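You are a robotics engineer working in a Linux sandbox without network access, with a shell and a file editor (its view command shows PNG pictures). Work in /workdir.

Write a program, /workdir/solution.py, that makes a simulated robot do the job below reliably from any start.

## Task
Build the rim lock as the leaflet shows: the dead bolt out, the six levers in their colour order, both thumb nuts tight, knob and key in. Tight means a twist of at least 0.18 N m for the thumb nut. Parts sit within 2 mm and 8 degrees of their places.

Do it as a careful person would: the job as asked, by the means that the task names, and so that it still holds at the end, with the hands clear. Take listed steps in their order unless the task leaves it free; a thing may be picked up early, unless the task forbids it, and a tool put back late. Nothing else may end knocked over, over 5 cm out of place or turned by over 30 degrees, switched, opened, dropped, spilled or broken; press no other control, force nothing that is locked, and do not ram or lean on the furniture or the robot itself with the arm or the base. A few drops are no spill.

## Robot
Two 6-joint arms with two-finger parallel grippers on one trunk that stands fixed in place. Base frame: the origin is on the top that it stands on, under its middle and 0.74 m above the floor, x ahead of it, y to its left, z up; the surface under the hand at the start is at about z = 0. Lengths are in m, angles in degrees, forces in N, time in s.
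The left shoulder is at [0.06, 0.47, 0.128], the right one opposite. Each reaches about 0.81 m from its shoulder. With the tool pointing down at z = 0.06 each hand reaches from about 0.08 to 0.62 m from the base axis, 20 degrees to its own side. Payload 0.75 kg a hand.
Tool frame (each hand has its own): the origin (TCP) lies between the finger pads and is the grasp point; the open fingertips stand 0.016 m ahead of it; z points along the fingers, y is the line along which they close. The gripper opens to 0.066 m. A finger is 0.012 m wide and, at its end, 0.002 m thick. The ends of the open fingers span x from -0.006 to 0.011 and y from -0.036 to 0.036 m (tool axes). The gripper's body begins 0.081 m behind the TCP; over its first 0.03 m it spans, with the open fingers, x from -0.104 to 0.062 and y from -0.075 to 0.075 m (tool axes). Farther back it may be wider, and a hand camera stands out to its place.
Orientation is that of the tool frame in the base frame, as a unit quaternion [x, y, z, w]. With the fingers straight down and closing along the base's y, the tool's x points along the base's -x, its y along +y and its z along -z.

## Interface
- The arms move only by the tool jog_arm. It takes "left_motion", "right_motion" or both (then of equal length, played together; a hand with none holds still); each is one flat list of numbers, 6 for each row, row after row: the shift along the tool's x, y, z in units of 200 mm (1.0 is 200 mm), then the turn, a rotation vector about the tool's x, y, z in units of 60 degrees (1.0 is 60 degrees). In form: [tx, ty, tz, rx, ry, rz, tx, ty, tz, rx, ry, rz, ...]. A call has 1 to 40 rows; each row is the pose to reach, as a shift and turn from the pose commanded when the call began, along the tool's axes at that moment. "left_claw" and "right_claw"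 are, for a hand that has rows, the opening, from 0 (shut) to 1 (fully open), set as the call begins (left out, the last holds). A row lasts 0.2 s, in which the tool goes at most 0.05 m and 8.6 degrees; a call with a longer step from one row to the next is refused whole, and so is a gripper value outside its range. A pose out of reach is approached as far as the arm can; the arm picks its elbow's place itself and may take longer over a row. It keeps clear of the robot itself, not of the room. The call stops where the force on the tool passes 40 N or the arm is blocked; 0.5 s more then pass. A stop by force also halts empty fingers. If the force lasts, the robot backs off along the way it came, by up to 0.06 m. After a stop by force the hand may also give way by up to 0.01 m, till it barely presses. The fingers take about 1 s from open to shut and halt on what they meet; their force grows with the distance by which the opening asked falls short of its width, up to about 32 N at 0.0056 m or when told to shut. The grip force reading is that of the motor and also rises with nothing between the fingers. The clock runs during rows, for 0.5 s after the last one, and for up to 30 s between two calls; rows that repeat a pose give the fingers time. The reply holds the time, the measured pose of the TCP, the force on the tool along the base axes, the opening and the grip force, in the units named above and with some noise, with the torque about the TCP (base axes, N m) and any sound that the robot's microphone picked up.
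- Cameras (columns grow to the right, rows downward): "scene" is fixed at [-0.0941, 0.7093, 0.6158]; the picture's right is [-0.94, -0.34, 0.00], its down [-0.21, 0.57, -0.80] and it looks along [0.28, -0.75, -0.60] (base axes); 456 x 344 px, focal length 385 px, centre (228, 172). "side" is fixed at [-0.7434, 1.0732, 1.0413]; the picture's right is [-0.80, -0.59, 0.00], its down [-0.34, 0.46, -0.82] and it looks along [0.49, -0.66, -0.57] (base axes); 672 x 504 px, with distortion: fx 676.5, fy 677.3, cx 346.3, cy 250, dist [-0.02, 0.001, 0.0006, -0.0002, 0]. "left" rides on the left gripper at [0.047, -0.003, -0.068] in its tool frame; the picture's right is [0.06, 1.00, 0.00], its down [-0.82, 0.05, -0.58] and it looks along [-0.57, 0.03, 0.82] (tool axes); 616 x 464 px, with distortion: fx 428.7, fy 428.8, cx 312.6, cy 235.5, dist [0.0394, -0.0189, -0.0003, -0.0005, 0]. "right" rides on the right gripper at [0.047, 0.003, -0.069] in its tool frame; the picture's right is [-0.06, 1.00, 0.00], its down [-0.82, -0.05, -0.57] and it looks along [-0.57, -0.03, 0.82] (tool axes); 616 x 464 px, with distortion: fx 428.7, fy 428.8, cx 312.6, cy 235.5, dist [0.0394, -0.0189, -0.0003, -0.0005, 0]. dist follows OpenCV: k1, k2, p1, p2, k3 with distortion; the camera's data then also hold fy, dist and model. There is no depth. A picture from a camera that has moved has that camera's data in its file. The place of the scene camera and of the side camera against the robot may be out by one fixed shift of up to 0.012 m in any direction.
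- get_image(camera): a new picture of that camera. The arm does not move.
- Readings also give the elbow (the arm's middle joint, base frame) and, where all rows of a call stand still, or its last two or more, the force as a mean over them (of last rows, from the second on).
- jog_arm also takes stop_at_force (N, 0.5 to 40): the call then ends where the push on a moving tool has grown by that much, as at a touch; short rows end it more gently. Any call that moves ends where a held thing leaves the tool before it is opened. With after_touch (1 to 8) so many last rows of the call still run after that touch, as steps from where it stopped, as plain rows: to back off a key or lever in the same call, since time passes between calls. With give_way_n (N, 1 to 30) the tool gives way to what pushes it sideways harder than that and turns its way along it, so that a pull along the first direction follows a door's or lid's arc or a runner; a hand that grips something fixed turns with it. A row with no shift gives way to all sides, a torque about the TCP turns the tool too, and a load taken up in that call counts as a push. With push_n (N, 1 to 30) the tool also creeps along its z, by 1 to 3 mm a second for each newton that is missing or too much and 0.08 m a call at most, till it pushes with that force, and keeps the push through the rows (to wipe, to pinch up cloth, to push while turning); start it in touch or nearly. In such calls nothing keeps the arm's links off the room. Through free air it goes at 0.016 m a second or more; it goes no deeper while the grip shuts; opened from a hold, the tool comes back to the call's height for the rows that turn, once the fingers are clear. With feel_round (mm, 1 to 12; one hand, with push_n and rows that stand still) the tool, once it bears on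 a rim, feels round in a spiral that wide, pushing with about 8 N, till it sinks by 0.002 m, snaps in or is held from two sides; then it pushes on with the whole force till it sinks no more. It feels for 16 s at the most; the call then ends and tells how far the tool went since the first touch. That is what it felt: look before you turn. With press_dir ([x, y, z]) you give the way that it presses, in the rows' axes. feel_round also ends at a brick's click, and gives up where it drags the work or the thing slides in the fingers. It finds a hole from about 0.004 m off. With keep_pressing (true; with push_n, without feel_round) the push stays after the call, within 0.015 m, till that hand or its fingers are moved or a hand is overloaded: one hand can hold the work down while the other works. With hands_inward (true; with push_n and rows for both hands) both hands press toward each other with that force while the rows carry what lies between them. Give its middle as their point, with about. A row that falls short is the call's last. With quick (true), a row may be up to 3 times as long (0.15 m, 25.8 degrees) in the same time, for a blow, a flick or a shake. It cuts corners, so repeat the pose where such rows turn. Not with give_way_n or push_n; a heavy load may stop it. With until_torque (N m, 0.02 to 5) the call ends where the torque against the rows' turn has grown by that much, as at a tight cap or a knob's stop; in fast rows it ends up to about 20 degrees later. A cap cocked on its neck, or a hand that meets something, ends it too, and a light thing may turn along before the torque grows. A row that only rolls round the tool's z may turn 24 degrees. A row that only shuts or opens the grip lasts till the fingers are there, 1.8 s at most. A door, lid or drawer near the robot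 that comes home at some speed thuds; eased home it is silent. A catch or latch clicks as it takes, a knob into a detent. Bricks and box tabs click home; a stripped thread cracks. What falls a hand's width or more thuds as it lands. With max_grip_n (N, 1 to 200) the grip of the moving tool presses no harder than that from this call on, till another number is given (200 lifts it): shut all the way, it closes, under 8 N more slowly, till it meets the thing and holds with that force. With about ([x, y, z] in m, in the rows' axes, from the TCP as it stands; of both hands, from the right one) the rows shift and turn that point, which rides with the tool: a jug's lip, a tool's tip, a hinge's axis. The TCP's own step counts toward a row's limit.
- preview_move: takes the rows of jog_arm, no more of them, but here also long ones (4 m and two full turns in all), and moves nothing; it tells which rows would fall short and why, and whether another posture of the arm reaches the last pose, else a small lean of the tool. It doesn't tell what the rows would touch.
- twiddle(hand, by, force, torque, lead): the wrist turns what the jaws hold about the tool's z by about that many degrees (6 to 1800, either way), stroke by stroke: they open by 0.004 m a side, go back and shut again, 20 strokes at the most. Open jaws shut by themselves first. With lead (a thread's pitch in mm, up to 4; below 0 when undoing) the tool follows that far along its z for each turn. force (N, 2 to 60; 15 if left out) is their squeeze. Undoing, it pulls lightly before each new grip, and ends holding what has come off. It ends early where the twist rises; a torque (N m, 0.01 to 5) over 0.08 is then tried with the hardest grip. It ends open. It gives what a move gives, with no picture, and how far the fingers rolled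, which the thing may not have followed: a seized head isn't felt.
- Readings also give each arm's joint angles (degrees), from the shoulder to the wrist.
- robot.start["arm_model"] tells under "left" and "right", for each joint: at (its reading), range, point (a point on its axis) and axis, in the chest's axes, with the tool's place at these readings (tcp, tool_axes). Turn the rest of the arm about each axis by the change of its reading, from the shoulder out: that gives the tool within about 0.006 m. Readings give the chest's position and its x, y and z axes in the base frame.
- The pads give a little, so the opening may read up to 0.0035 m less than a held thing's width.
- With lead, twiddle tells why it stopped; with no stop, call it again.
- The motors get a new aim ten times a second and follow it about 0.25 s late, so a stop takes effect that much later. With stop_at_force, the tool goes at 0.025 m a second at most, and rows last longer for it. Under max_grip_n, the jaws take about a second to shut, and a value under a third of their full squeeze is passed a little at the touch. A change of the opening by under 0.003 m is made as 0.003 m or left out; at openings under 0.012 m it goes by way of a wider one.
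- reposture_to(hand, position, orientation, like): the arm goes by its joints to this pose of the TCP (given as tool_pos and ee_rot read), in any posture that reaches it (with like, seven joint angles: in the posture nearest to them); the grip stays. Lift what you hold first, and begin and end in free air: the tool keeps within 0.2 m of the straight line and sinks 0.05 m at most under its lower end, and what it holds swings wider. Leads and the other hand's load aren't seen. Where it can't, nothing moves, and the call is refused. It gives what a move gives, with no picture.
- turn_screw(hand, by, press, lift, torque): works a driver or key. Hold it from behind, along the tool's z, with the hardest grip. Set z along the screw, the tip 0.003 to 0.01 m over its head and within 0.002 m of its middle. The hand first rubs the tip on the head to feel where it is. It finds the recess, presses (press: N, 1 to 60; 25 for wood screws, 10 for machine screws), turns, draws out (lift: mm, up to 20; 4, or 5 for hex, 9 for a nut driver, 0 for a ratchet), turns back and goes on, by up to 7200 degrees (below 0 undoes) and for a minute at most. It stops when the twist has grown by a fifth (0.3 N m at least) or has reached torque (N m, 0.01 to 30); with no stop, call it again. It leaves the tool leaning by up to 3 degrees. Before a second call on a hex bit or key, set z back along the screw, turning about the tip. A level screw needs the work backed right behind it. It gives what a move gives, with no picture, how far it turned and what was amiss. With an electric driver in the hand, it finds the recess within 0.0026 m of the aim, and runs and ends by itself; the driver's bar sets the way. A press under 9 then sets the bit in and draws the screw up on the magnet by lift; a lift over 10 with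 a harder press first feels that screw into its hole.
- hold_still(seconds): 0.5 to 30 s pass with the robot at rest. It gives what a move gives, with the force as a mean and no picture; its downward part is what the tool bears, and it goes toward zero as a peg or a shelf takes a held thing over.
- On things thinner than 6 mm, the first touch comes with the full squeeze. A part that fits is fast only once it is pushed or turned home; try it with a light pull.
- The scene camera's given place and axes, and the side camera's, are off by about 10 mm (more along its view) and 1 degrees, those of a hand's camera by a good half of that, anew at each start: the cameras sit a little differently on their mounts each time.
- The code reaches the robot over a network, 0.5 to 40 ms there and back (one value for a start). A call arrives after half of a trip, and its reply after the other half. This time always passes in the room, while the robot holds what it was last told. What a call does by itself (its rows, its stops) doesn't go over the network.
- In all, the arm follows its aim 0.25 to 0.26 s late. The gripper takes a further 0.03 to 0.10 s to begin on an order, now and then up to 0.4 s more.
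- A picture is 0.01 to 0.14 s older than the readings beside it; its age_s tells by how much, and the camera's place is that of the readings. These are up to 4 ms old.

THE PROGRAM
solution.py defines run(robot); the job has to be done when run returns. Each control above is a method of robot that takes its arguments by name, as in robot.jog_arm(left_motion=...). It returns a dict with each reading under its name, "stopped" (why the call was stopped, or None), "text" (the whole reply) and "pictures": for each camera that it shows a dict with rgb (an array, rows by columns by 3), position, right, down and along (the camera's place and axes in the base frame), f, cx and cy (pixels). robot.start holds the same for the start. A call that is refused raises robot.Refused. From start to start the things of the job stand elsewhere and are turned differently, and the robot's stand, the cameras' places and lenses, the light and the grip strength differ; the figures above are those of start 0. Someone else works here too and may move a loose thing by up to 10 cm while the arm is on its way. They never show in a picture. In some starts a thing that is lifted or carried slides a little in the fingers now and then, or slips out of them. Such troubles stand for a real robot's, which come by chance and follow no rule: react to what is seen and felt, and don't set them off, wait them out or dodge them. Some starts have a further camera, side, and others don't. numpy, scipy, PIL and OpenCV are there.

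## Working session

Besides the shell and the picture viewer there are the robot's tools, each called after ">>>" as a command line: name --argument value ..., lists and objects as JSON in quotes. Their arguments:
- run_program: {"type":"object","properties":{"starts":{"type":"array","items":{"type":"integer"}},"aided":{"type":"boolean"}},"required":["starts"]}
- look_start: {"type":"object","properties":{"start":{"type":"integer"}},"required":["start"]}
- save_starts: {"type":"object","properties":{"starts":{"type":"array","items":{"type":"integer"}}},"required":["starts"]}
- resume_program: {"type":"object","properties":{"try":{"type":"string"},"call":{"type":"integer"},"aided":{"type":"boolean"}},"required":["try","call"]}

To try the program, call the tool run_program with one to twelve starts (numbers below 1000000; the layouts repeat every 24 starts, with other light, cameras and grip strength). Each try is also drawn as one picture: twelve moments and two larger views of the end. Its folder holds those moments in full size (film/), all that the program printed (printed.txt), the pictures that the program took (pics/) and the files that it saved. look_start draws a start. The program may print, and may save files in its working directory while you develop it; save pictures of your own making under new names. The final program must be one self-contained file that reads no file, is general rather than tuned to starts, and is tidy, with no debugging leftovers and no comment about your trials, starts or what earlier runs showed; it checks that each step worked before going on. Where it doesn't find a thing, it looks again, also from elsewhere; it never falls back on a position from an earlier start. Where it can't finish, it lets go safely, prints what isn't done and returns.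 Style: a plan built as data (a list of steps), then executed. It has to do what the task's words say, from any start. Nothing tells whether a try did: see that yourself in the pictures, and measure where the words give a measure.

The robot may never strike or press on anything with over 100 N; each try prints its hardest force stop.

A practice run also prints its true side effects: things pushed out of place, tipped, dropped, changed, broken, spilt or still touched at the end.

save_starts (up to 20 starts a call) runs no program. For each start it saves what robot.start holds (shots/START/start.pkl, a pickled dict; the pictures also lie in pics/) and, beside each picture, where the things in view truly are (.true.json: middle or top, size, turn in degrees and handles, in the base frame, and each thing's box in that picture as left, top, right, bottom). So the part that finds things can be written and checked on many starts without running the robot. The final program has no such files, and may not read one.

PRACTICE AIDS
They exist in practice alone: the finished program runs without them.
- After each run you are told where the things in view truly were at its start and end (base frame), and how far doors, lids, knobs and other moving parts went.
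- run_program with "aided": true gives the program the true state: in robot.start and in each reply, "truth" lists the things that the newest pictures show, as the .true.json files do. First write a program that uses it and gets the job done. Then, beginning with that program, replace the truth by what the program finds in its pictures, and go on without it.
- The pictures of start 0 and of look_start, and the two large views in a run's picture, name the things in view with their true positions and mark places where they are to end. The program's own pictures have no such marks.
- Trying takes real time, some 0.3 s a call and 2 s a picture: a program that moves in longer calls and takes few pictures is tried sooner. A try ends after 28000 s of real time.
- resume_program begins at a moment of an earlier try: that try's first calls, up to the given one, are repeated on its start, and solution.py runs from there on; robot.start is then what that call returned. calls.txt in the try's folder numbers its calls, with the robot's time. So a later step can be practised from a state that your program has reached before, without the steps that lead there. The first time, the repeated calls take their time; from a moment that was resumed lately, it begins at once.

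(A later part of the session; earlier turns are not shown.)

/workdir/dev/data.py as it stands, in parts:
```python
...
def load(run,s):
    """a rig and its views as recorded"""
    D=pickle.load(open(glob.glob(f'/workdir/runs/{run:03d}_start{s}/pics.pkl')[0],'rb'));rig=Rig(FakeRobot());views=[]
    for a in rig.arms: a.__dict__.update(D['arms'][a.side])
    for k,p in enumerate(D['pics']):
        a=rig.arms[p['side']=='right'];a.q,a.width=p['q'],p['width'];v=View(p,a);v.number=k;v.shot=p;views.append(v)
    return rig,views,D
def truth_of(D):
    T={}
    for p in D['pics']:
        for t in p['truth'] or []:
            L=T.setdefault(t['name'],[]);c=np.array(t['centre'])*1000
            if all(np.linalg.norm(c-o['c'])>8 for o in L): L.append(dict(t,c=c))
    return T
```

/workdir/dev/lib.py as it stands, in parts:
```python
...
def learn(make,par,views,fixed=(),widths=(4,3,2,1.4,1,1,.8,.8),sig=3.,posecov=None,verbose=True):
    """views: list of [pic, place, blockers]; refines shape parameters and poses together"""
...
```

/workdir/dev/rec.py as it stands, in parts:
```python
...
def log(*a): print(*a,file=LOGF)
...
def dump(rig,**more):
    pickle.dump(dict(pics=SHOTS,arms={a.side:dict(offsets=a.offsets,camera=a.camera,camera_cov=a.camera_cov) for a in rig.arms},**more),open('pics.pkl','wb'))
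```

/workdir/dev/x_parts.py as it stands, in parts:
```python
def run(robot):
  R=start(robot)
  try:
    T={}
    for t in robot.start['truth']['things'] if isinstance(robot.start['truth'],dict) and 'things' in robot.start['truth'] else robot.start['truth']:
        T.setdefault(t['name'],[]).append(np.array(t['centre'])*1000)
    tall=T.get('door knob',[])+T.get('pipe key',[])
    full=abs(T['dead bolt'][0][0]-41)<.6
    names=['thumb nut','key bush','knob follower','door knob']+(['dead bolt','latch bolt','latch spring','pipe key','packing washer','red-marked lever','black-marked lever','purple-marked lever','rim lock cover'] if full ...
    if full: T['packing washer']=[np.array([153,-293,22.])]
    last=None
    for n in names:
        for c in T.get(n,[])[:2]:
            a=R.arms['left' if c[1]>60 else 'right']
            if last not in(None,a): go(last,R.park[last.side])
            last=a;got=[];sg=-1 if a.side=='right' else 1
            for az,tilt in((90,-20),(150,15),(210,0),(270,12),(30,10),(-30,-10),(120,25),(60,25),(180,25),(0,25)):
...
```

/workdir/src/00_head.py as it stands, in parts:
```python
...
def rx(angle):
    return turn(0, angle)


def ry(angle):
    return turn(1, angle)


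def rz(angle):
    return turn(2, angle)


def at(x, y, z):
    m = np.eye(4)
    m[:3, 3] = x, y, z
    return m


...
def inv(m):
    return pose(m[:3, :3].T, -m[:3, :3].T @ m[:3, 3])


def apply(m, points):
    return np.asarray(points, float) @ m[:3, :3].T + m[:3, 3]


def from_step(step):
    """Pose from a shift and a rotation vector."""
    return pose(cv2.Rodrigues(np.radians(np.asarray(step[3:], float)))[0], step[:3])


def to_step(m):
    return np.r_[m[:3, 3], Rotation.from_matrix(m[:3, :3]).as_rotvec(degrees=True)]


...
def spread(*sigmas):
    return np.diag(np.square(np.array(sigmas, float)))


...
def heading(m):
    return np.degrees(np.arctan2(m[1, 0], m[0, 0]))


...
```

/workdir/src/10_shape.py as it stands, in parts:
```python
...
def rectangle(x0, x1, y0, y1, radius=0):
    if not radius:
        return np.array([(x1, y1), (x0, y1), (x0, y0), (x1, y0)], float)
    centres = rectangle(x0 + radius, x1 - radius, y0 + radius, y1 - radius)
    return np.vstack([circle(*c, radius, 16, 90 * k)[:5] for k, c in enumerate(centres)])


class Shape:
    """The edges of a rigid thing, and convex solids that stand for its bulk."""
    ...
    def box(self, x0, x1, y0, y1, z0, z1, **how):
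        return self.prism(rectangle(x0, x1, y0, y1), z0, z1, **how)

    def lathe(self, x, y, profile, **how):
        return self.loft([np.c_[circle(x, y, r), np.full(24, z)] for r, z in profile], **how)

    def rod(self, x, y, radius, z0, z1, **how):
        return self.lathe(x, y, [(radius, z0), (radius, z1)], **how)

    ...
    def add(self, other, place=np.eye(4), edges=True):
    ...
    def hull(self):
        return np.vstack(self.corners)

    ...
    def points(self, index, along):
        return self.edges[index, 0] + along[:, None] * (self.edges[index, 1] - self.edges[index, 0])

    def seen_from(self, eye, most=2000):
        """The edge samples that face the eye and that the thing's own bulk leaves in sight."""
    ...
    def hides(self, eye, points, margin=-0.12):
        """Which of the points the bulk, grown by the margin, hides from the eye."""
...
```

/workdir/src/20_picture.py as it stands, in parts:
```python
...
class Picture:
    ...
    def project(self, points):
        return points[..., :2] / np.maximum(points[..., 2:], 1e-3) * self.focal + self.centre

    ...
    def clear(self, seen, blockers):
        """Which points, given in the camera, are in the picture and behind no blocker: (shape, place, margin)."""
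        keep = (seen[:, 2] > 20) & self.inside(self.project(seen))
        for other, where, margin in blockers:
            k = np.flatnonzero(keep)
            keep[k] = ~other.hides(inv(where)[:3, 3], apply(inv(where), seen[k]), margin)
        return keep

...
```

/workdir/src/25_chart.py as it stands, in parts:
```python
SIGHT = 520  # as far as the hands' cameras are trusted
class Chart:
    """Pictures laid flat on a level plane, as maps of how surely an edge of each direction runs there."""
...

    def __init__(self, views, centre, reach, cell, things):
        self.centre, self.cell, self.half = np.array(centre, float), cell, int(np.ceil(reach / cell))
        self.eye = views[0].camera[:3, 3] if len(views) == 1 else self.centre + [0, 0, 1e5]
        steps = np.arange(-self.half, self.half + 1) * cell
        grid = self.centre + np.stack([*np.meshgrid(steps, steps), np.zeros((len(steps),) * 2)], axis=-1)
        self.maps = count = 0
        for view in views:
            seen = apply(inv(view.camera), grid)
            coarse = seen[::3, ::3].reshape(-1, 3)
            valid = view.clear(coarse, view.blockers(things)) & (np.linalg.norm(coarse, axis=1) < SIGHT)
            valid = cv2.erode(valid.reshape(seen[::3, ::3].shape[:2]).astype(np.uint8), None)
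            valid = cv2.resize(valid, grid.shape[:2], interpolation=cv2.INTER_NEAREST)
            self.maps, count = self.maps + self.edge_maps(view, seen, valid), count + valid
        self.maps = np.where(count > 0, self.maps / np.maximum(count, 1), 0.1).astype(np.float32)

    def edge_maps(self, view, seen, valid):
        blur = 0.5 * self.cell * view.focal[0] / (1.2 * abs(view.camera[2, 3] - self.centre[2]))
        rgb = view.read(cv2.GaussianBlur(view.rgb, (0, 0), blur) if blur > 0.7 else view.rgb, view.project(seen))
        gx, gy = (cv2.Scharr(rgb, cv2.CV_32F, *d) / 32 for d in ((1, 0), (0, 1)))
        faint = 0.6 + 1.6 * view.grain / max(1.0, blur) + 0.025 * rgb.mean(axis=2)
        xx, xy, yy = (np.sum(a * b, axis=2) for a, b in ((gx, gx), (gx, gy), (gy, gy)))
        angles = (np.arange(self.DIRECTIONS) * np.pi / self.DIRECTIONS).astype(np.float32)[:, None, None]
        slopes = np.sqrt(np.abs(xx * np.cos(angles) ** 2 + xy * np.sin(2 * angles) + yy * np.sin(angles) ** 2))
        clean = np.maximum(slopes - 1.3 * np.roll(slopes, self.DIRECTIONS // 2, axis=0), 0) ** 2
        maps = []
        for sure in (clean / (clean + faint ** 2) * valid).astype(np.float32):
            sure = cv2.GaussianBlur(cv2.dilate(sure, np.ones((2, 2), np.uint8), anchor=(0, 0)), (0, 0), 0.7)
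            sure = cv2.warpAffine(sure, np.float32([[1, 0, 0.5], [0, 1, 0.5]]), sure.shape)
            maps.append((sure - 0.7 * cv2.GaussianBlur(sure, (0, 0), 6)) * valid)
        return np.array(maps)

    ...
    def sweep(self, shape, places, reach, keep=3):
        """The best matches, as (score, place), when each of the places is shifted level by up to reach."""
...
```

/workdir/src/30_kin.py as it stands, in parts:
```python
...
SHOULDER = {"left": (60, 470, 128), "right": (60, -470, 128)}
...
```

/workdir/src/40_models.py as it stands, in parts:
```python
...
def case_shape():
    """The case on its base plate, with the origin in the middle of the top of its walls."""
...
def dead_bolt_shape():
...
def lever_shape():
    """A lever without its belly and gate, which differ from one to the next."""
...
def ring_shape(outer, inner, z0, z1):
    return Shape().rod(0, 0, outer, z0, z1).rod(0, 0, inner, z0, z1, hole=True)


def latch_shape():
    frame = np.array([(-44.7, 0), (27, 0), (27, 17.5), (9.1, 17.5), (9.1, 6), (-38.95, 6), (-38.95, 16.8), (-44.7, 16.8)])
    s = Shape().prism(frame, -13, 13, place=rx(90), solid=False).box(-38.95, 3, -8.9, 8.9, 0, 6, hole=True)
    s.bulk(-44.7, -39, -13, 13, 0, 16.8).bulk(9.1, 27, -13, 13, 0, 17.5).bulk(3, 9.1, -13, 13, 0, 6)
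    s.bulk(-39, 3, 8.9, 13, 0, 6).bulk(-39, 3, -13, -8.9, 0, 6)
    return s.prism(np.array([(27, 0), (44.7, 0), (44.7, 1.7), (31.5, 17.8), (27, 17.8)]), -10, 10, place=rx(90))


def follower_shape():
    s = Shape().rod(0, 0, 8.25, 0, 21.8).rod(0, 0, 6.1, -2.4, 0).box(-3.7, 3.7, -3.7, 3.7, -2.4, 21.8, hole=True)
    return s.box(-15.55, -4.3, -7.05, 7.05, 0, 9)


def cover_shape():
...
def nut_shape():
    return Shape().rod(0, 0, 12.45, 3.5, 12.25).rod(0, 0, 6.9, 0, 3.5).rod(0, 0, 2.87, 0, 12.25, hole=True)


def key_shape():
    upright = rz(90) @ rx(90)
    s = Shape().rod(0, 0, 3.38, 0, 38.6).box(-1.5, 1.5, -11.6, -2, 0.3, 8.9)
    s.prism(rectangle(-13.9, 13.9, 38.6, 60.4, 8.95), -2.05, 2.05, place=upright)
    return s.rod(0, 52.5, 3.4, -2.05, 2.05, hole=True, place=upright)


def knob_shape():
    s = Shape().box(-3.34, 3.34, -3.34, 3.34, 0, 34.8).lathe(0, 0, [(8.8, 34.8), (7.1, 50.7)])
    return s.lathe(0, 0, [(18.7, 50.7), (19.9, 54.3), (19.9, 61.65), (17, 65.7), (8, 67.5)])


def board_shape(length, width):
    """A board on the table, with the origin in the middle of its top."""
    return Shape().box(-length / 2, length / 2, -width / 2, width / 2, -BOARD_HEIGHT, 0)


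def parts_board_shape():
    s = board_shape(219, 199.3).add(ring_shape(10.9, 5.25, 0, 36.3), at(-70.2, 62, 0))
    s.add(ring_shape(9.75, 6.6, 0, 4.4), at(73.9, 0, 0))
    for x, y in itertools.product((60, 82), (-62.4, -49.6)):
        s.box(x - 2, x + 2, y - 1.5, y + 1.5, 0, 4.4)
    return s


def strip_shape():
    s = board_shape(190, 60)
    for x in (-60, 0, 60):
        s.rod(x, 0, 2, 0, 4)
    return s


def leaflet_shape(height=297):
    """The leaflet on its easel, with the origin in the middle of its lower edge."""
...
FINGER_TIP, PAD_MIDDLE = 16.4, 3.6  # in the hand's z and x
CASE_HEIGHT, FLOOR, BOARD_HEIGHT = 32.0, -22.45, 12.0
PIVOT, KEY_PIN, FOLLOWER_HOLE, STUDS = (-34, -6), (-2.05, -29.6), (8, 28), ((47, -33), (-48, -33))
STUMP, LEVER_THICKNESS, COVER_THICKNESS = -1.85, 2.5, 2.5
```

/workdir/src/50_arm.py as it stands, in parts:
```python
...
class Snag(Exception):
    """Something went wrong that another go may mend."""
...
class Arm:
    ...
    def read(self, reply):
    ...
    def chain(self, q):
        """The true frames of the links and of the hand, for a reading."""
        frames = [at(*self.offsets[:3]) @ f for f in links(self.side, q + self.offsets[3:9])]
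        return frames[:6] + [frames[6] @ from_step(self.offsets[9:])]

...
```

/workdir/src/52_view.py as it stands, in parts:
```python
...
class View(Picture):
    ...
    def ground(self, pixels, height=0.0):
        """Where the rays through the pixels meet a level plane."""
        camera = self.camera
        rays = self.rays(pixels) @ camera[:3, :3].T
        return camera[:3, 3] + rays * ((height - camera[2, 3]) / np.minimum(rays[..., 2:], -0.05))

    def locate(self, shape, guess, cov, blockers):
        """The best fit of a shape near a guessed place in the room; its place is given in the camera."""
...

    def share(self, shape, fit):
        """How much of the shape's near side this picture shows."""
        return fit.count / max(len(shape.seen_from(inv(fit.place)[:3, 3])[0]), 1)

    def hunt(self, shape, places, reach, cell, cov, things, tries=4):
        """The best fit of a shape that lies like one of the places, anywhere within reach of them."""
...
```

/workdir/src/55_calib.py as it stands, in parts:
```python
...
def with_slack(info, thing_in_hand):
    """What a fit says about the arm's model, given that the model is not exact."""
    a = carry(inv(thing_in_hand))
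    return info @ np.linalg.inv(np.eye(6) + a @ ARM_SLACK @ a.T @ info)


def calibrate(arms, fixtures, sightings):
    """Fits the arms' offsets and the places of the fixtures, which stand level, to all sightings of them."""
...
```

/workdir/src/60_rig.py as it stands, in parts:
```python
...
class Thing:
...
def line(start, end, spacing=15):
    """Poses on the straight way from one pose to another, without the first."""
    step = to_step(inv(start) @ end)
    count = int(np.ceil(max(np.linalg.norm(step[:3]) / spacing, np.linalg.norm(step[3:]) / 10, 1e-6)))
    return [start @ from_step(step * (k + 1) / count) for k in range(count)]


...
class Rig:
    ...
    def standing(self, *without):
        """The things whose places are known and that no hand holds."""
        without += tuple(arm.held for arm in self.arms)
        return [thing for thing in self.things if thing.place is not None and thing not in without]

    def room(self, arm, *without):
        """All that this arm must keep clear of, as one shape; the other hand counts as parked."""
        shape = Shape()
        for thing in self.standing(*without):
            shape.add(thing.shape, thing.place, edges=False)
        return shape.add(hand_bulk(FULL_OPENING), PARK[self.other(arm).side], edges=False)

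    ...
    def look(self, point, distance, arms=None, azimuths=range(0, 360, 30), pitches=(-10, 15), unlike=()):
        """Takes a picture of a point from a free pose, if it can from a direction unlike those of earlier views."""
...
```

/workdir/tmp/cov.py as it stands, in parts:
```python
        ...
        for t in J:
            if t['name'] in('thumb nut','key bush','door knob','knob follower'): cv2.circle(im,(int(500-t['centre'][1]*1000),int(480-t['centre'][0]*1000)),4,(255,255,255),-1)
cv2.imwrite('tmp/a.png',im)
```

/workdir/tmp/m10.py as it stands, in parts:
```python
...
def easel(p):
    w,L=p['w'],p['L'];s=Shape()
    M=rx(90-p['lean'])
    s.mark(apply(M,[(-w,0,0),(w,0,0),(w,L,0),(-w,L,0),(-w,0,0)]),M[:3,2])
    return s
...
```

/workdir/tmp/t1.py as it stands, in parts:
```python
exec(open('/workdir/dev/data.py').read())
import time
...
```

View /workdir/tmp/a.png

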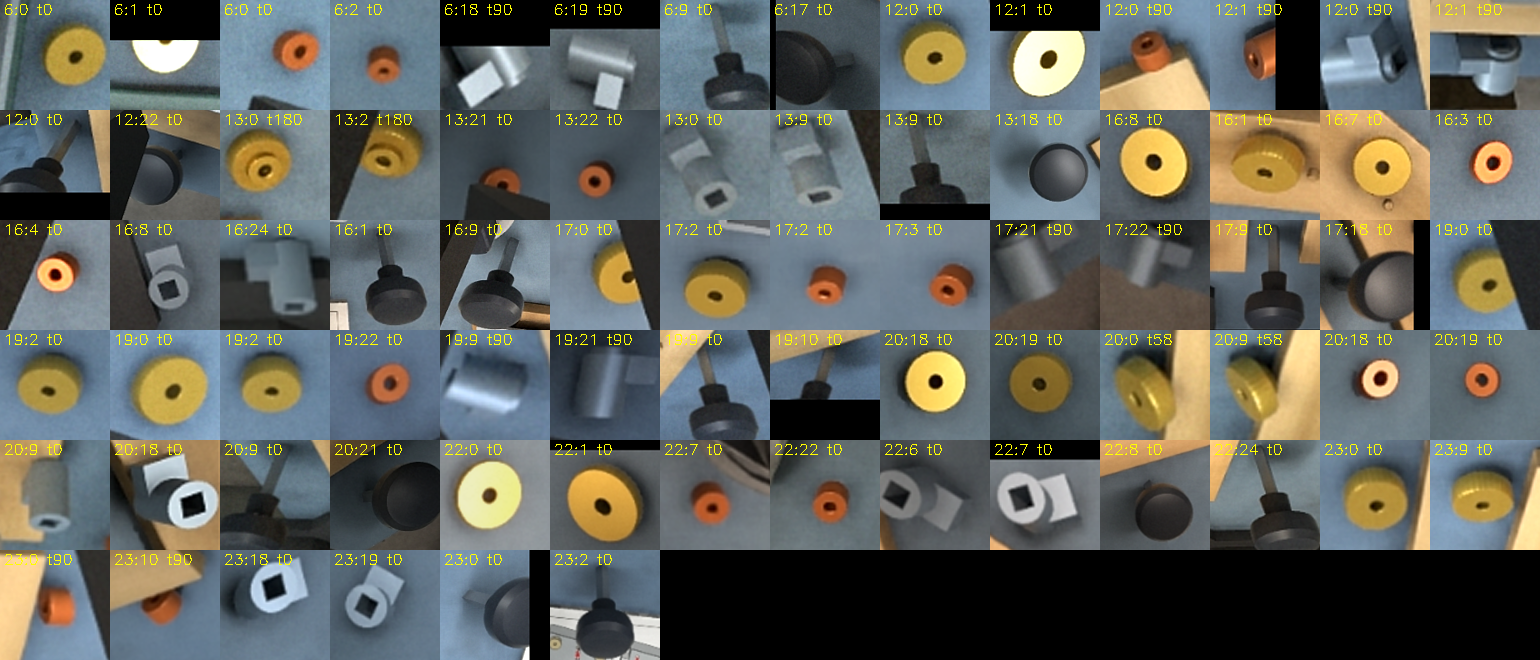

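```bash
cd /workdir; python - <<'E'
p='src/25_chart.py';s=open(p).read()
s=s.replace("def __init__(self, views, centre, reach, cell, things):","def __init__(self, views, centre, reach, cell, things, bold=1.0):")
s=s.replace("self.edge_maps(view, seen, valid)","self.edge_maps(view, seen, valid, bold)").replace("def edge_maps(self, view, seen, valid):","def edge_maps(self, view, seen, valid, bold):")
s=s.replace("faint = 0.6 + 1.6 * view.grain / max(1.0, blur) + 0.025 * rgb.mean(axis=2)","faint = bold * (0.6 + 1.6 * view.grain / max(1.0, blur) + 0.025 * rgb.mean(axis=2))")
open(p,'w').write(s)

p='src/40_models.py';s=open(p).read()
s=s.replace('''    s = Shape().box(-3.34, 3.34, -3.34, 3.34, 0, 34.8).lathe(0, 0, [(8.8, 34.8), (7.1, 50.7)])
    return s.lathe(0, 0, [(18.7, 50.7), (19.9, 54.3), (19.9, 61.65), (17, 65.7), (8, 67.5)])
''','''    s = Shape().lathe(0, 0, [(18.7, 50.7), (19.9, 54.3), (19.9, 61.65), (17, 65.7), (8, 67.5)])
    return s.box(-3.34, 3.34, -3.34, 3.34, 0, 34.8).lathe(0, 0, [(8.8, 34.8), (7.1, 50.7)])


def spring_shape():
    return Shape().rod(0, 0, 4.5, -15, 15, place=ry(90))
''')
open(p,'w').write(s)

p='src/52_view.py';s=open(p).read()
s=s.replace('''    def share(self, shape, fit):''','''    def observe(self, shape, guess, cov, blockers):
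        """The place of a shape and its covariance once this picture is taken in, and the fit behind them."""
        fit = self.locate(shape, guess, cov, blockers)
        eye = inv(fit.place)[:3, 3] - shape.hull.mean(axis=0)
        # a slight error in a shape's size makes a large one in its distance
        ray = np.r_[eye, 0, 0, 0] * 0.12 / np.linalg.norm(np.ptp(shape.hull, axis=0))
        damping = np.linalg.inv(np.eye(6) + fit.info @ np.outer(ray, ray))
        pull = fit.pull + fit.info @ to_step(inv(guess) @ self.camera @ fit.place)
        cov = np.linalg.inv(np.linalg.inv(cov) + damping @ fit.info)
        return guess @ from_step(cov @ damping @ pull), cov, fit

    def shows(self, shape, place, blockers):
        """How much of the near side of a shape at this place is in sight."""
        place = inv(self.camera) @ place
        if np.linalg.norm(place[:3, 3]) > SIGHT:
            return 0.0
        index, along = shape.seen_from(inv(place)[:3, 3], most=120)
        return self.clear(apply(place, shape.points(index, along)), blockers).sum() / max(len(index), 1)

    def tint(self, points):
        """Redness, blueness and brightness, as logarithms, of what shows within the outline of points in the room."""
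        outline = cv2.convexHull(self.project(apply(inv(self.camera), points)).clip(-1e4, 1e4).astype(np.int32))
        mask = cv2.fillConvexPoly(np.zeros(self.rgb.shape[:2], np.uint8), outline, 1) > 0
        r, g, b = np.log(self.rgb[mask] + 6).T if mask.any() else np.zeros((3, 1))
        return np.median([r - g, b - g, g], axis=1)

    def spots(self, things, supports):
        """Pixels round which edges run in several directions that none of the known things explains."""
        pixels = np.stack(np.meshgrid(*(np.arange(1.5, n, 4) for n in self.size)), axis=-1)
        seen = apply(inv(self.camera), self.ground(pixels, 3.0)).reshape(-1, 3)
        free = self.clear(seen, self.blockers([t for t in things if t not in supports], 2.5))
        free = (free & (np.linalg.norm(seen, axis=1) < SIGHT)).reshape(pixels.shape[:2]).astype(np.uint8)
        free = cv2.resize(cv2.erode(free, None), self.size, interpolation=cv2.INTER_NEAREST)
        for thing in supports:
            for ends in apply(inv(self.camera) @ thing.place, thing.shape.edges[:, :2]):
                if ends[:, 2].min() > 20:
                    cv2.line(free, *self.project(ends).astype(int).tolist(), 0, 6)
        xx, xy, yy = (np.sum(self.slopes[i] * self.slopes[j], axis=2) for i, j in ((0, 0), (0, 1), (1, 1)))
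        tensor = np.dstack([xx, xy, yy]) * (free / (xx + yy + (2.5 * self.faint) ** 2))[..., None]
        found = []
        for sigma in (7, 16):
            xx, xy, yy = cv2.split(cv2.GaussianBlur(tensor, (0, 0), sigma))
            lesser = sigma * (xx + yy - np.hypot(xx - yy, 2 * xy))
            for y, x in np.argwhere((lesser > 0.7) & (lesser >= cv2.dilate(lesser, np.ones((2 * sigma + 1,) * 2)))):
                if all(np.hypot(x - u, y - v) > 14 for u, v in found):
                    found.append((x, y))
        return np.array(found, float)

    def share(self, shape, fit):''')
open(p,'w').write(s)
E
cat > src/65_kinds.py <<'E'
# ---------------------------------------------------------------- the kinds of parts

class Grip:
    """Where the hand is in a part's axes, how wide the part is there, and how little that is liked."""

    def __init__(self, place, width, cost):
        self.place, self.width, self.cost = place, width, cost


def grips(point, width, depth, azimuths, pitches=(0,), pad=PAD_MIDDLE, cost=0.0):
    """Grips on a point of a part that lies this far behind the fingertips."""
    return [Grip(at(*point) @ rz(azimuth) @ ry(pitch) @ rx(180) @ at(-pad, 0, depth - FINGER_TIP), width, cost)
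            for azimuth in azimuths for pitch in pitches]


def spins(step):
    return [rz(angle) for angle in range(0, 360, step)]


def tilted(tilts, rolls=(0,), period=360):
    return [rz(yaw) @ rx(tilt) @ rz(roll) for tilt in tilts for roll in rolls for yaw in range(0, period, 15)]


class Kind:
    """A shape with its grips, the turns that leave it as it is, the ways it may lie, and a patch of its colour."""

    def __init__(self, shape, grips, tint, twins=(np.eye(4),), rests=tilted([0]), patch=None):
        self.shape, self.grips, self.tint, self.twins, self.rests = shape, grips, np.array(tint), twins, rests
        self.patch = shape.corners[0] if patch is None else patch
        self.size = np.linalg.norm(np.ptp(shape.hull, axis=0))


class Part(Thing):
    def __init__(self, name, kind):
        super().__init__(name, kind.shape)
        self.kind, self.cov, self.fitted = kind, None, False


LEVER_TINTS = {"red": (1.0, 0.0), "white": (0.0, 0.0), "blue": (-0.6, 0.6), "black": (0.0, 0.0), "green": (-0.9, -0.6),
               "purple": (0.4, 0.6)}
ROUND = range(0, 360, 15)
ANY_PITCH = range(-180, 180, 12)


def kinds():
    patch = np.c_[rectangle(10, 19, -8, 8), np.full(4, LEVER_THICKNESS)]
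    lever = lever_shape(), grips((49, 0, 1.25), 24, 2.5, (0, 180)) + grips((14, 0, 1.25), 24, 2.5, (0, 180), cost=1)
    flip = at(0, 0, 8.5) @ rx(180)
    return {
        **{colour + " lever": Kind(*lever, tint, patch=patch) for colour, tint in LEVER_TINTS.items()},
        "dead bolt": Kind(dead_bolt_shape(), grips((29, 0, 14.5), 21.4, 3, (0, 180)), (0, 0)),
        "key bush": Kind(ring_shape(6.96, 2.3, 0, 8.5), grips((0, 0, 5), 13.9, 2.5, [0], ANY_PITCH), (0.7, -0.7),
                         spins(15) + [spin @ flip for spin in spins(15)], [np.eye(4)] + tilted([50]) + tilted([90], period=180)),
        "packing washer": Kind(ring_shape(8, 3.34, 0, 2.5), grips((0, 0, 1.25), 16, 2, [0]), (0, 0), spins(15), [np.eye(4)]),
        "latch": Kind(latch_shape(), grips((18, 0, 15.5), 26, 2.5, (0, 180)), (0.2, -1)),
        "latch spring": Kind(spring_shape(), grips((0, 0, 0), 9, 2, [0]), (0, 0), spins(180), tilted([0], period=180)),
        "follower": Kind(follower_shape(), grips((0, 0, 18), 16.5, 3, ROUND, ANY_PITCH), (-0.05, 0.05),
                         rests=tilted([0, 180]) + tilted([90], (0, 180)) + tilted([120], [90])),
        "cover": Kind(cover_shape(), grips((*FOLLOWER_HOLE, 9), 28, 3.5, (0, 180)), (0, 0)),
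        "thumb nut": Kind(nut_shape(), grips((0, 0, 8), 24.9, 3, [0], ANY_PITCH, pad=0), (0.2, -1.1), spins(15),
                          [np.eye(4), rx(180)] + tilted([30, 60, 90, 120, 150])),
        "key": Kind(key_shape(), grips((0, 0, 48), 4.1, 5, (90, -90), (0, 15)), (0, 0)),
        "knob": Kind(knob_shape(), grips((0, 0, 58), 39.8, 4, ROUND, range(-36, 60, 12)), (0, 0), spins(90),
                     tilted([0], period=90) + tilted([60, 73, 85], (0, 45))),
    }
E
cat > src/70_bench.py <<'E'
# ---------------------------------------------------------------- the bench

SURVEY = [((170, 20), 90, -12, 310), ((170, 0), 0, 5, 290), ((170, 0), 190, 0, 300), ((340, 130), 150, -10, 320),
          ((370, 380), 120, -20, 330), ((260, 330), 160, -20, 330), ((220, 230), 80, -15, 320),
          ((40, 150), 30, -20, 330), ((70, 290), -20, -22, 330)]  # left hand: aim, azimuth, pitch, distance
CASE_VIEWS = [(90, 10, 220), (150, 0, 230), (130, -25, 200), (60, -20, 190), (30, -10, 230), (-30, 0, 250)]
LEVER_HOMES = [at(x, y, 8) for x in (19.9, -77.8) for y in (57.8, 0, -57.8)]
HOMES = {"dead bolt": at(-35.1, -56, 8), "latch": at(-34.2, 0, 8), "key": at(-5.2, 62, 0),
         "packing washer": at(61.8, 62, 8), "latch spring": at(71, -56, 4.5)}
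AT_HOME = spread(1.5, 1.5, 0.5, 0.4, 0.4, 2)


def level(place, height):
    return at(*place[:2, 3], height) @ rz(heading(place))


class Bench:
    """Finds out where things are, and keeps the arms calibrated against those that are fixed."""

    def __init__(self, rig, names):
        self.rig, self.sightings, self.grey = rig, [], {}
        table = kinds()
        self.parts = [Part(name, table[name]) for name in names]
        self.case, self.easel = Thing("case", case_shape()), Thing("leaflet", leaflet_shape())
        self.boards = [Thing("parts board", parts_board_shape()), Thing("lever board", board_shape(218.7, 178.9)),
                       Thing("cover block", board_shape(150, 110)), Thing("peg strip", strip_shape())]
        rig.things += [self.case, self.easel, *self.boards, *self.parts]

    def named(self, name):
        return [part for part in self.parts if part.name.endswith(name)]

    def sweep_room(self):
        views = []
        for arm in self.rig.arms:
            side = np.sign(SHOULDER[arm.side][1])
            views += [self.rig.look((x, y * side, 0), distance, [arm], [azimuth * side], [pitch])
                      for (x, y), azimuth, pitch, distance in SURVEY]
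        return [view for view in views if view]

    def take_in(self, view, thing, fit):
        in_hand = view.arm.camera @ fit.place
        self.sightings.append((view.arm, view.q, thing, in_hand, with_slack(fit.info, in_hand)))
        calibrate(self.rig.arms, list({sighting[2]: 0 for sighting in self.sightings}), self.sightings)

    def sight(self, view, thing, shape, cov):
        blockers = view.blockers(self.rig.standing(thing, *self.parts))
        if view.shows(shape, thing.place, blockers) > 0.3:
            fit = view.locate(shape, thing.place, cov, blockers)
            if fit.score > 0.45:
                self.take_in(view, thing, fit)

    def find_case(self, views):
        shape = self.case.shape
        for view in views:
            if view.arm in self.grey:
                self.sight(view, self.case, shape, spread(8, 8, 8, 3, 3, 3))
                continue
            middle = view.ground(view.centre - [0, 70], CASE_HEIGHT)
            fit = view.hunt(shape, [at(*middle) @ spin for spin in spins(6)], 100, 2.5, spread(10, 10, 10, 4, 4, 4),
                            self.rig.standing(self.case))
            if fit.score > 0.45 and view.share(shape, fit) > 0.5:
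                self.grey[view.arm] = view.tint(apply(view.camera @ fit.place @ at(0, 0, FLOOR),
                                                      np.c_[rectangle(-40, 40, -25, 25), np.zeros(4)]))
                if self.case.place is None:
                    self.case.place = level(view.camera @ fit.place, CASE_HEIGHT)
                self.take_in(view, self.case, fit)
        if len(self.grey) < 2:
            raise Snag("the case was not seen by both hands")

    def find_board(self, chart, views, board, homes):
        """Finds a board by its outline, and tells which way round it lies by the parts that it carries."""
        laden, places = Shape().add(board.shape), []
        for part, home in homes:
            laden.add(part.shape, home)
        for _, place in chart.sweep(board.shape, [at(*chart.centre) @ spin for spin in spins(3)], 400, keep=1):
            if len(places) < 4 and all(np.linalg.norm((place - other)[:2, 3]) > 15 for other in places):
                places += [place, place @ rz(180)]

        def merit(place):
            near = [(view, view.blockers(self.rig.standing(*self.parts))) for view in views]
            fits = [view.fit(laden, inv(view.camera) @ place, spread(3, 3, 2, .5, .5, 2), blockers, 9)
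                    for view, blockers in near if view.shows(board.shape, place, blockers) > 0.3]
            return sum(fit.score * fit.count for fit in fits) / (1 + sum(fit.count for fit in fits))
        place = max(places, key=merit)
        if merit(place) < 0.3:
            raise Snag(f"the {board.name} was not found")
        board.place = place
        for view in views:
            self.sight(view, board, laden, spread(3, 3, 2, .5, .5, 1.5))

    def find_fixtures(self, views):
        """The boards, the parts that have their homes on them, and the leaflet, which faces the case."""
        chart = Chart(views, (180, 0, BOARD_HEIGHT), 520, 3, self.rig.standing(), bold=3)
        levers = self.named("lever")
        homes = [[(self.named(name)[0], home) for name, home in HOMES.items()], list(zip(levers, LEVER_HOMES)),
                 [(self.named("cover")[0], at(0, 0, 10))], []]
        for board, carried in zip(self.boards, homes):
            self.find_board(chart, views, board, carried)
        behind = level(self.case.place @ at(0, 250, 0), 0)
        chart = Chart(views, behind[:3, 3], 400, 3, self.rig.standing(), bold=3)
        self.easel.place = chart.sweep(leaflet_shape(10), [behind @ rz(a) for a in np.arange(-30, 30, 1.5)], 160)[0][1]
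        homes[1] = zip(self.by_colour(views, levers), LEVER_HOMES)
        for board, carried in zip(self.boards, homes):
            for part, home in carried:
                part.place, part.cov = board.place @ home, AT_HOME

    def tint(self, views, kind, place):
        """The colour of a part's patch against that of the case, in each view that shows it."""
        patch = apply(place, kind.patch)
        return [view.tint(patch) - self.grey[view.arm] for view in views
                if view.clear(apply(inv(view.camera), patch), view.blockers([])).mean() > 0.7]

    def by_colour(self, views, levers):
        """The levers in the order of their homes."""
        tints = np.array([np.mean(self.tint(views, levers[0].kind, self.boards[1].place @ home) or [np.zeros(3)], axis=0)
                          for home in LEVER_HOMES])
        return min(itertools.permutations(levers),
                   key=lambda order: np.sum((tints - [lever.kind.tint for lever in order]) ** 2))

    def support(self, point):
        """The height of what a part rests on at this point."""
        below = np.r_[point[:2], BOARD_HEIGHT / 2]
        return BOARD_HEIGHT * any(board.shape.hides(*[apply(inv(board.place), below)] * 1, apply(inv(board.place), [below]))[0]
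                                  for board in self.boards)
E
cat > tmp/t2.py <<'E'
exec(open('/workdir/dev/data.py').read())
import time
NAMES=['dead bolt']+[c+' lever' for c in LEVER_TINTS]+['key bush','packing washer','latch','latch spring','follower','cover','thumb nut','thumb nut','key','knob']
Bench.by_colour=lambda s,v,l:l
for s in (6,12,13,16,17,19,20,22,23):
    rig,V,D=load(13,s);n=[v.arm.side for v in V].index('right');S=V[:9]+V[n:n+9];t=time.time()
    for a in rig.arms: a.offsets=a.offsets*0
    B=Bench(rig,NAMES);B.find_case(S);t1=time.time()-t;B.find_fixtures(S);t2=time.time()-t
    for v in V:
        if v not in S: B.sight(v,B.case,B.case.shape,spread(3,3,3,1,1,1))
    res=np.array([to_step(inv(th.place)@a.chain(q)[-1]@ih) for a,q,th,ih,_ in B.sightings])
    print(s,round(t1,1),round(t2,1),len(B.sightings),np.median(abs(res),0),*[f'{b.place[:2,3].round()}{heading(b.place):.0f}' for b in [B.case,B.easel]+B.boards])
    T=truth_of(D);print('   tints',*[np.mean(B.tint(S,B.parts[1].kind,B.boards[1].place@h),0) for h in LEVER_HOMES])
    print('   ',*[(T[k][0]['c']-apply(B.named(n)[0].place,B.named(n)[0].shape.hull).min(0)/2-apply(B.named(n)[0].place,B.named(n)[0].shape.hull).max(0)/2).round(1) for n,k in(('dead bolt','dead bolt'),('cover','rim lock cover'),('key','pipe key'))])
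    pickle.dump(dict(things={i:t.place for i,t in enumerate(rig.things)},off=[a.offsets for a in rig.arms],grey=[B.grey[a] for a in rig.arms]),open(f'tmp/bench{s}.pkl','wb'))
E
python tmp/t2.py
```

```text
6 2.7 10.2 42 [0.26 0.19 0.57 0.13 0.05 0.03] [190.  -9.]-90 [430.   3.]-91 [  95. -233.]-89 [ 95. 239.]-102 [299. 214.]-73 [ 290. -233.]-90
   tints [-0.33  0.54 -0.  ] [ 0.93 -0.09 -0.37] [-0.79 -0.55  0.09] [ 0.45  0.55 -0.17] [ 0.06 -0.02 -0.45] [ 0.05 -0.05  0.51]
    [-6.5 -1.3  0.2] [-6.2 -0.7  0.5] [-6.3 -1.5 -0.2]
12 2.5 9.7 39 [0.26 0.29 0.51 0.09 0.1  0.03] [181.  -9.]-90 [419.  76.]-90 [  90. -232.]-91 [ 66. 225.]-85 [290. 261.]-115 [ 286. -246.]-62
   tints [-0.34  0.53 -0.09] [ 0.94 -0.08 -0.46] [-0.66 -0.47  0.03] [ 0.45  0.56 -0.25] [ 0.04 -0.02 -0.7 ] [ 0.05 -0.07  0.4 ]
    [ 1.9 -1.8  0.2] [ 2.1 -0.6  0.5] [ 1.5 -1.4 -0.2]
13 2.5 9.6 41 [0.22 0.2  0.4  0.13 0.09 0.05] [179.  -7.]-90 [423.  52.]-93 [ 112. -244.]-90 [ 79. 239.]-97 [303. 232.]-82 [ 274. -229.]91
   tints [-0.34  0.56  0.03] [ 0.97 -0.08 -0.35] [-0.8  -0.56  0.16] [ 0.49  0.62 -0.12] [ 0.05 -0.02 -0.4 ] [ 0.04 -0.06  0.64]
    [ 5.3 -3.6  0.2] [ 3.3 -1.8  0.5] [ 5.4 -2.2 -0.2]
16 2.2 8.7 37 [0.23 0.29 0.49 0.1  0.08 0.05] [120.   9.]91 [-92. 129.]97 [179. 226.]90 [ 224. -209.]96 [  21. -250.]81 [ 10. 177.]-95
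   tints [-0.42  0.6  -0.16] [ 1.   -0.09 -0.4 ] [-0.71 -0.51  0.21] [ 0.52  0.65 -0.33] [ 0.06 -0.02 -0.48] [ 0.04 -0.04  0.61]
    [-1.   0.9  0.2] [-4.6  1.2  0.5] [-1.1  2.  -0.2]
17 2.5 9.1 40 [0.28 0.21 0.44 0.11 0.09 0.04] [192.  -8.]-90 [436.  -4.]-90 [  97. -252.]-90 [ 86. 240.]-84 [300. 253.]-73 [ 267. -248.]-90
   tints [-0.34  0.55  0.1 ] [ 0.94 -0.08 -0.22] [-0.74 -0.52  0.33] [ 0.47  0.59 -0.11] [ 0.05 -0.02 -0.5 ] [ 0.04 -0.06  0.58]
    [-9.  -1.7  0.2] [-8.8 -1.9  0.5] [-8.8 -1.7 -0.2]
19 2.5 9.1 41 [0.49 0.38 0.93 0.2  0.1  0.04] [182. -12.]-90 [399. -17.]-90 [ 121. -232.]-96 [ 91. 217.]-81 [288. 256.]-90 [ 320. -248.]87
   tints [-0.33  0.48 -0.05] [ 0.9  -0.07 -0.34] [-0.75 -0.51  0.08] [ 0.44  0.55 -0.17] [ 0.05 -0.02 -0.47] [ 0.05 -0.08  0.41]
    [1.3 2.2 0.2] [0.8 1.6 0.5] [ 1.2  1.9 -0.2]
20 2.3 8.0 43 [0.31 0.2  0.46 0.09 0.08 0.04] [182. -11.]-90 [ 384. -114.]-89 [ 112. -241.]-90 [ 89. 215.]-95 [311. 204.]-93 [ 282. -236.]-90
   tints [-0.34  0.54  0.13] [ 0.94 -0.08 -0.21] [-0.68 -0.48  0.27] [0.44 0.54 0.09] [ 0.06 -0.03 -0.25] [ 0.05 -0.04  0.68]
    [1.3 1.3 0.2] [1.3 2.4 0.5] [ 1.5  1.3 -0.2]
22 2.0 8.0 35 [0.23 0.13 0.25 0.07 0.05 0.03] [113.   9.]90 [-128.   43.]94 [208. 250.]103 [ 205. -246.]79 [  14. -197.]82 [ 13. 234.]-90
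   tints [-0.4   0.58 -0.14] [ 0.9  -0.1  -0.42] [-0.69 -0.5   0.21] [ 0.47  0.58 -0.17] [ 0.06 -0.03 -0.46] [ 0.01 -0.03  0.66]
    [5.6 1.4 0.2] [ 4.1 -0.4  0.5] [ 3.   1.2 -0.2]
23 2.4 8.9 41 [0.53 0.44 0.56 0.17 0.11 0.05] [182. -10.]-90 [396. -59.]-87 [  84. -244.]-91 [ 91. 233.]-103 [296. 213.]-83 [ 281. -237.]90
   tints [-0.36  0.56 -0.05] [ 0.98 -0.08 -0.4 ] [-0.83 -0.57  0.09] [ 0.48  0.59 -0.17] [ 0.05 -0.02 -0.39] [ 0.05 -0.07  0.61]
    [ 1.6 -0.5  0.2] [-0.3  0.5  0.5] [ 1.4 -0.3 -0.2]
```

```bash
cd /workdir; cat > tmp/t3.py <<'E'
exec(open('/workdir/dev/data.py').read())
NAMES=['dead bolt']+[c+' lever' for c in LEVER_TINTS]+['key bush','packing washer','latch','latch spring','follower','cover','thumb nut','thumb nut','key','knob']
Bench.by_colour=lambda s,v,l:l
for s in (19,):
    rig,V,D=load(13,s);n=[v.arm.side for v in V].index('right');S=V[:9]+V[n:n+9]
    print([a.offsets for a in rig.arms])
    for a in rig.arms: a.offsets=a.offsets*0
    B=Bench(rig,NAMES);B.find_case(S);B.find_fixtures(S)
    for v in V:
        if v not in S: B.sight(v,B.case,B.case.shape,spread(3,3,3,1,1,1))
    for a,q,th,ih,info in B.sightings:
        r=to_step(inv(th.place)@a.chain(q)[-1]@ih);print([v.number for v in V if v.q is q][0],a.side[0],th.name[:6],r.round(1),round(r@info@r))
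    print([a.offsets for a in rig.arms])
E
python tmp/t3.py
```

```text
[array([ 0.01, -0.23,  0.25,  0.14,  0.56,  0.12, -0.54,  0.02,  0.35, -0.07,  0.06,  0.06, -0.09, -0.1 ,  0.  ]), array([-0.01,  0.23, -0.18,  1.36,  0.58, -0.04, -4.29,  0.28,  4.35, -0.12,  0.14,  0.21, -0.03, -0.05,  0.04])]
0 l case [ 0.3  0.1  0.6 -0.2 -0.2 -0. ] 10
1 l case [-0.2 -0.  -0.5 -0.2  0.   0. ] 11
2 l case [ 0.4  0.1  1.  -0.2 -0.2  0. ] 26
3 l case [-0.2  0.8 -2.4 -0.2 -0.1  0.2] 22
6 l case [-1.   0.4  0.  -0.1  0.1 -0. ] 8
7 l case [ 1.3  0.1  2.5 -0.4 -0.4 -0.1] 35
14 r case [-0.2  0.1  0.4 -0.1  0.1  0. ] 5
15 r case [ 0.7 -0.2 -0.5 -0.2 -0.1 -0. ] 15
16 r case [-0.3  0.   0.9 -0.   0.1 -0. ] 9
20 r case [ 0.5  0.3  1.  -0.1 -0.  -0. ] 9
21 r case [-1.  -0.3  1.8 -0.3  0.2  0.1] 23
0 l parts  [-0.1 -0.3 -0.3  0.1  0.2 -0. ] 3
19 r parts  [ 1.5  0.1 -0.9 -0.1 -0.3  0.1] 18
20 r parts  [ 0.3 -0.1 -0.4 -0.2 -0.  -0. ] 7
21 r parts  [-1.1 -0.8 -0.3 -0.6  0.4  0.1] 18
22 r parts  [-1.2 -0.2  0.9 -0.3  0.   0. ] 17
6 l lever  [-1.6  0.4 -0.4 -0.3  0.1 -0.1] 22
7 l lever  [ 0.8 -0.7  1.2 -0.2 -0.4 -0. ] 28
8 l lever  [ 1.  -0.9  2.3 -0.4 -0.2 -0. ] 62
14 r lever  [ 0.4 -0.4  0.3 -0.1 -0.   0. ] 3
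3 l cover  [-0.  -0.4 -2.2 -0.7  0.2  0.2] 50
4 l cover  [-1.4 -0.4 -4.3 -0.3  0.2  0. ] 112
5 l cover  [-1.5 -0.5 -3.3 -0.2  0.6 -0.1] 91
6 l cover  [ 0.1 -0.2 -2.  -0.3  0.4 -0. ] 41
14 r cover  [ 0.5 -0.8 -1.4 -0.3  0.5  0.3] 14
0 l peg st [ 0.  -0.2 -2.2  0.2 -0.3  0.1] 6
16 r peg st [-0.9  0.6 -1.6 -0.1  0.1 -0.4] 6
17 r peg st [-0.7 -0.7 -4.7  0.3 -0.1  0.1] 98
18 r peg st [-1.9 -0.3 -2.8  0.3  0.8  0. ] 61
19 r peg st [-0.4 -0.6 -5.3 -0.1  0.6 -0.2] 137
20 r peg st [ 0.5 -0.9 -5.2 -0.   0.3 -0.1] 127
9 l case [ 0.3 -0.7  0.4 -0.2 -0.1 -0.1] 9
10 l case [ 0.4 -0.3  0.6 -0.2  0.  -0. ] 13
11 l case [ 0.2 -0.5  0.5 -0.2 -0.  -0. ] 8
12 l case [-0.1 -0.4 -0.2 -0.2  0.1  0.1] 7
13 l case [ 0.1 -0.9  0.6 -0.2 -0.  -0. ] 14
23 r case [-0.1 -0.3  0.4 -0.   0.   0. ] 3
24 r case [-0.5 -0.1  0.9 -0.1 -0.   0. ] 13
25 r case [ 0.1 -0.5  0.3 -0.1 -0.   0. ] 3
26 r case [ 0.6 -0.1 -0.1 -0.1 -0.1  0. ] 5
27 r case [-0.5 -0.4  0.5 -0.2  0.1  0.1] 10
[array([ 0.01, -0.39, -0.06,  0.18,  0.5 ,  0.14, -0.66,  0.08,  0.27, -0.07, -0.24, -0.21,  0.  , -0.15,  0.  ]), array([-0.01,  0.39, -0.07,  1.37,  0.65, -0.14, -4.26,  0.36,  4.19, -0.12,  0.27, -0.11, -0.05, -0.13,  0.04])]
```

```bash
cd /workdir; cat > tmp/t4.py <<'E'
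exec(open('/workdir/dev/data.py').read())
for s in range(24):
    seen={}
    for f in glob.glob(f'shots/{s}/pics/*.true.json'):
        for t in json.load(open(f))['things']:
            if not any(k in t['name'] for k in('lever','nut','bush','knob','bolt','key','washer','spring','cover')) or 'board' in t['name']: seen[t['name']]=t['size']
    if seen: print(s,seen)
for s in (6,12,13,16,17,19,20,22,23):
    rig,V,D=load(13,s);P=pickle.load(open(f'tmp/bench{s}.pkl','rb'))['things'];out=[]
    for k,(L,W) in zip((3,4,5,6),((219,199.3),(218.7,178.9),(150,110),(190,60))):
        # planar fit at fixed height with the case-only calibration: offsets of the four top edges
        A=[]
        for v in V:
            sh=board_shape(L,W);bl=v.blockers(rig.things)
            if v.shows(sh,P[k],bl)<.5: continue
            vs=[[v,inv(v.camera)@P[k],bl]];f=v.fit(sh,vs[0][1],spread(4,4,.01,.01,.01,1),bl,9);vs[0][1]=f.place
            par=learn(lambda p:board_shape(p['L'],p['W']),dict(L=L,W=W),vs,posecov=spread(2,2,.01,.01,.01,1),verbose=False);A.append((par['L']-L,par['W']-W))
        out.append(np.median(A,0).round(1) if A else None)
    print(s,*out)
E
python tmp/t4.py
```

```text
16 {'lever board': [0.22, 0.18, 0.022]}
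6 [-0.7 -0.6] [ 0.1 -0.5] [-1.9 -0.8] [-0.  -0.8]
12 [-1.1 -1.5] [-0.6 -0. ] [-1.  -0.6] [-1.8 -1. ]
13 [-0.3 -0.5] [0.4 0.1] [-1.1 -1. ] [-0.4 -0.8]
16 [-1.  -1.4] [-0. -1.] [-0.8 -0.7] [-1.  -0.7]
17 [-0.6 -0.1] [-0.2 -0.1] [-1.9 -0.1] [-0.  -0.6]
19 [-0.2 -1. ] [ 0.3 -0. ] [ 0.  -1.3] [-0.6 -1. ]
20 [-0.  -1.2] [-0.1 -0.1] [-1.6 -1. ] [-0.  -1.1]
22 [-0.  -0.8] [-0.1 -0.3] [-0.  -1.1] [-0.9 -0.8]
23 [-0.3 -0.1] [ 0.  -0.7] [-1.3 -0.7] [-0.  -1.2]
```

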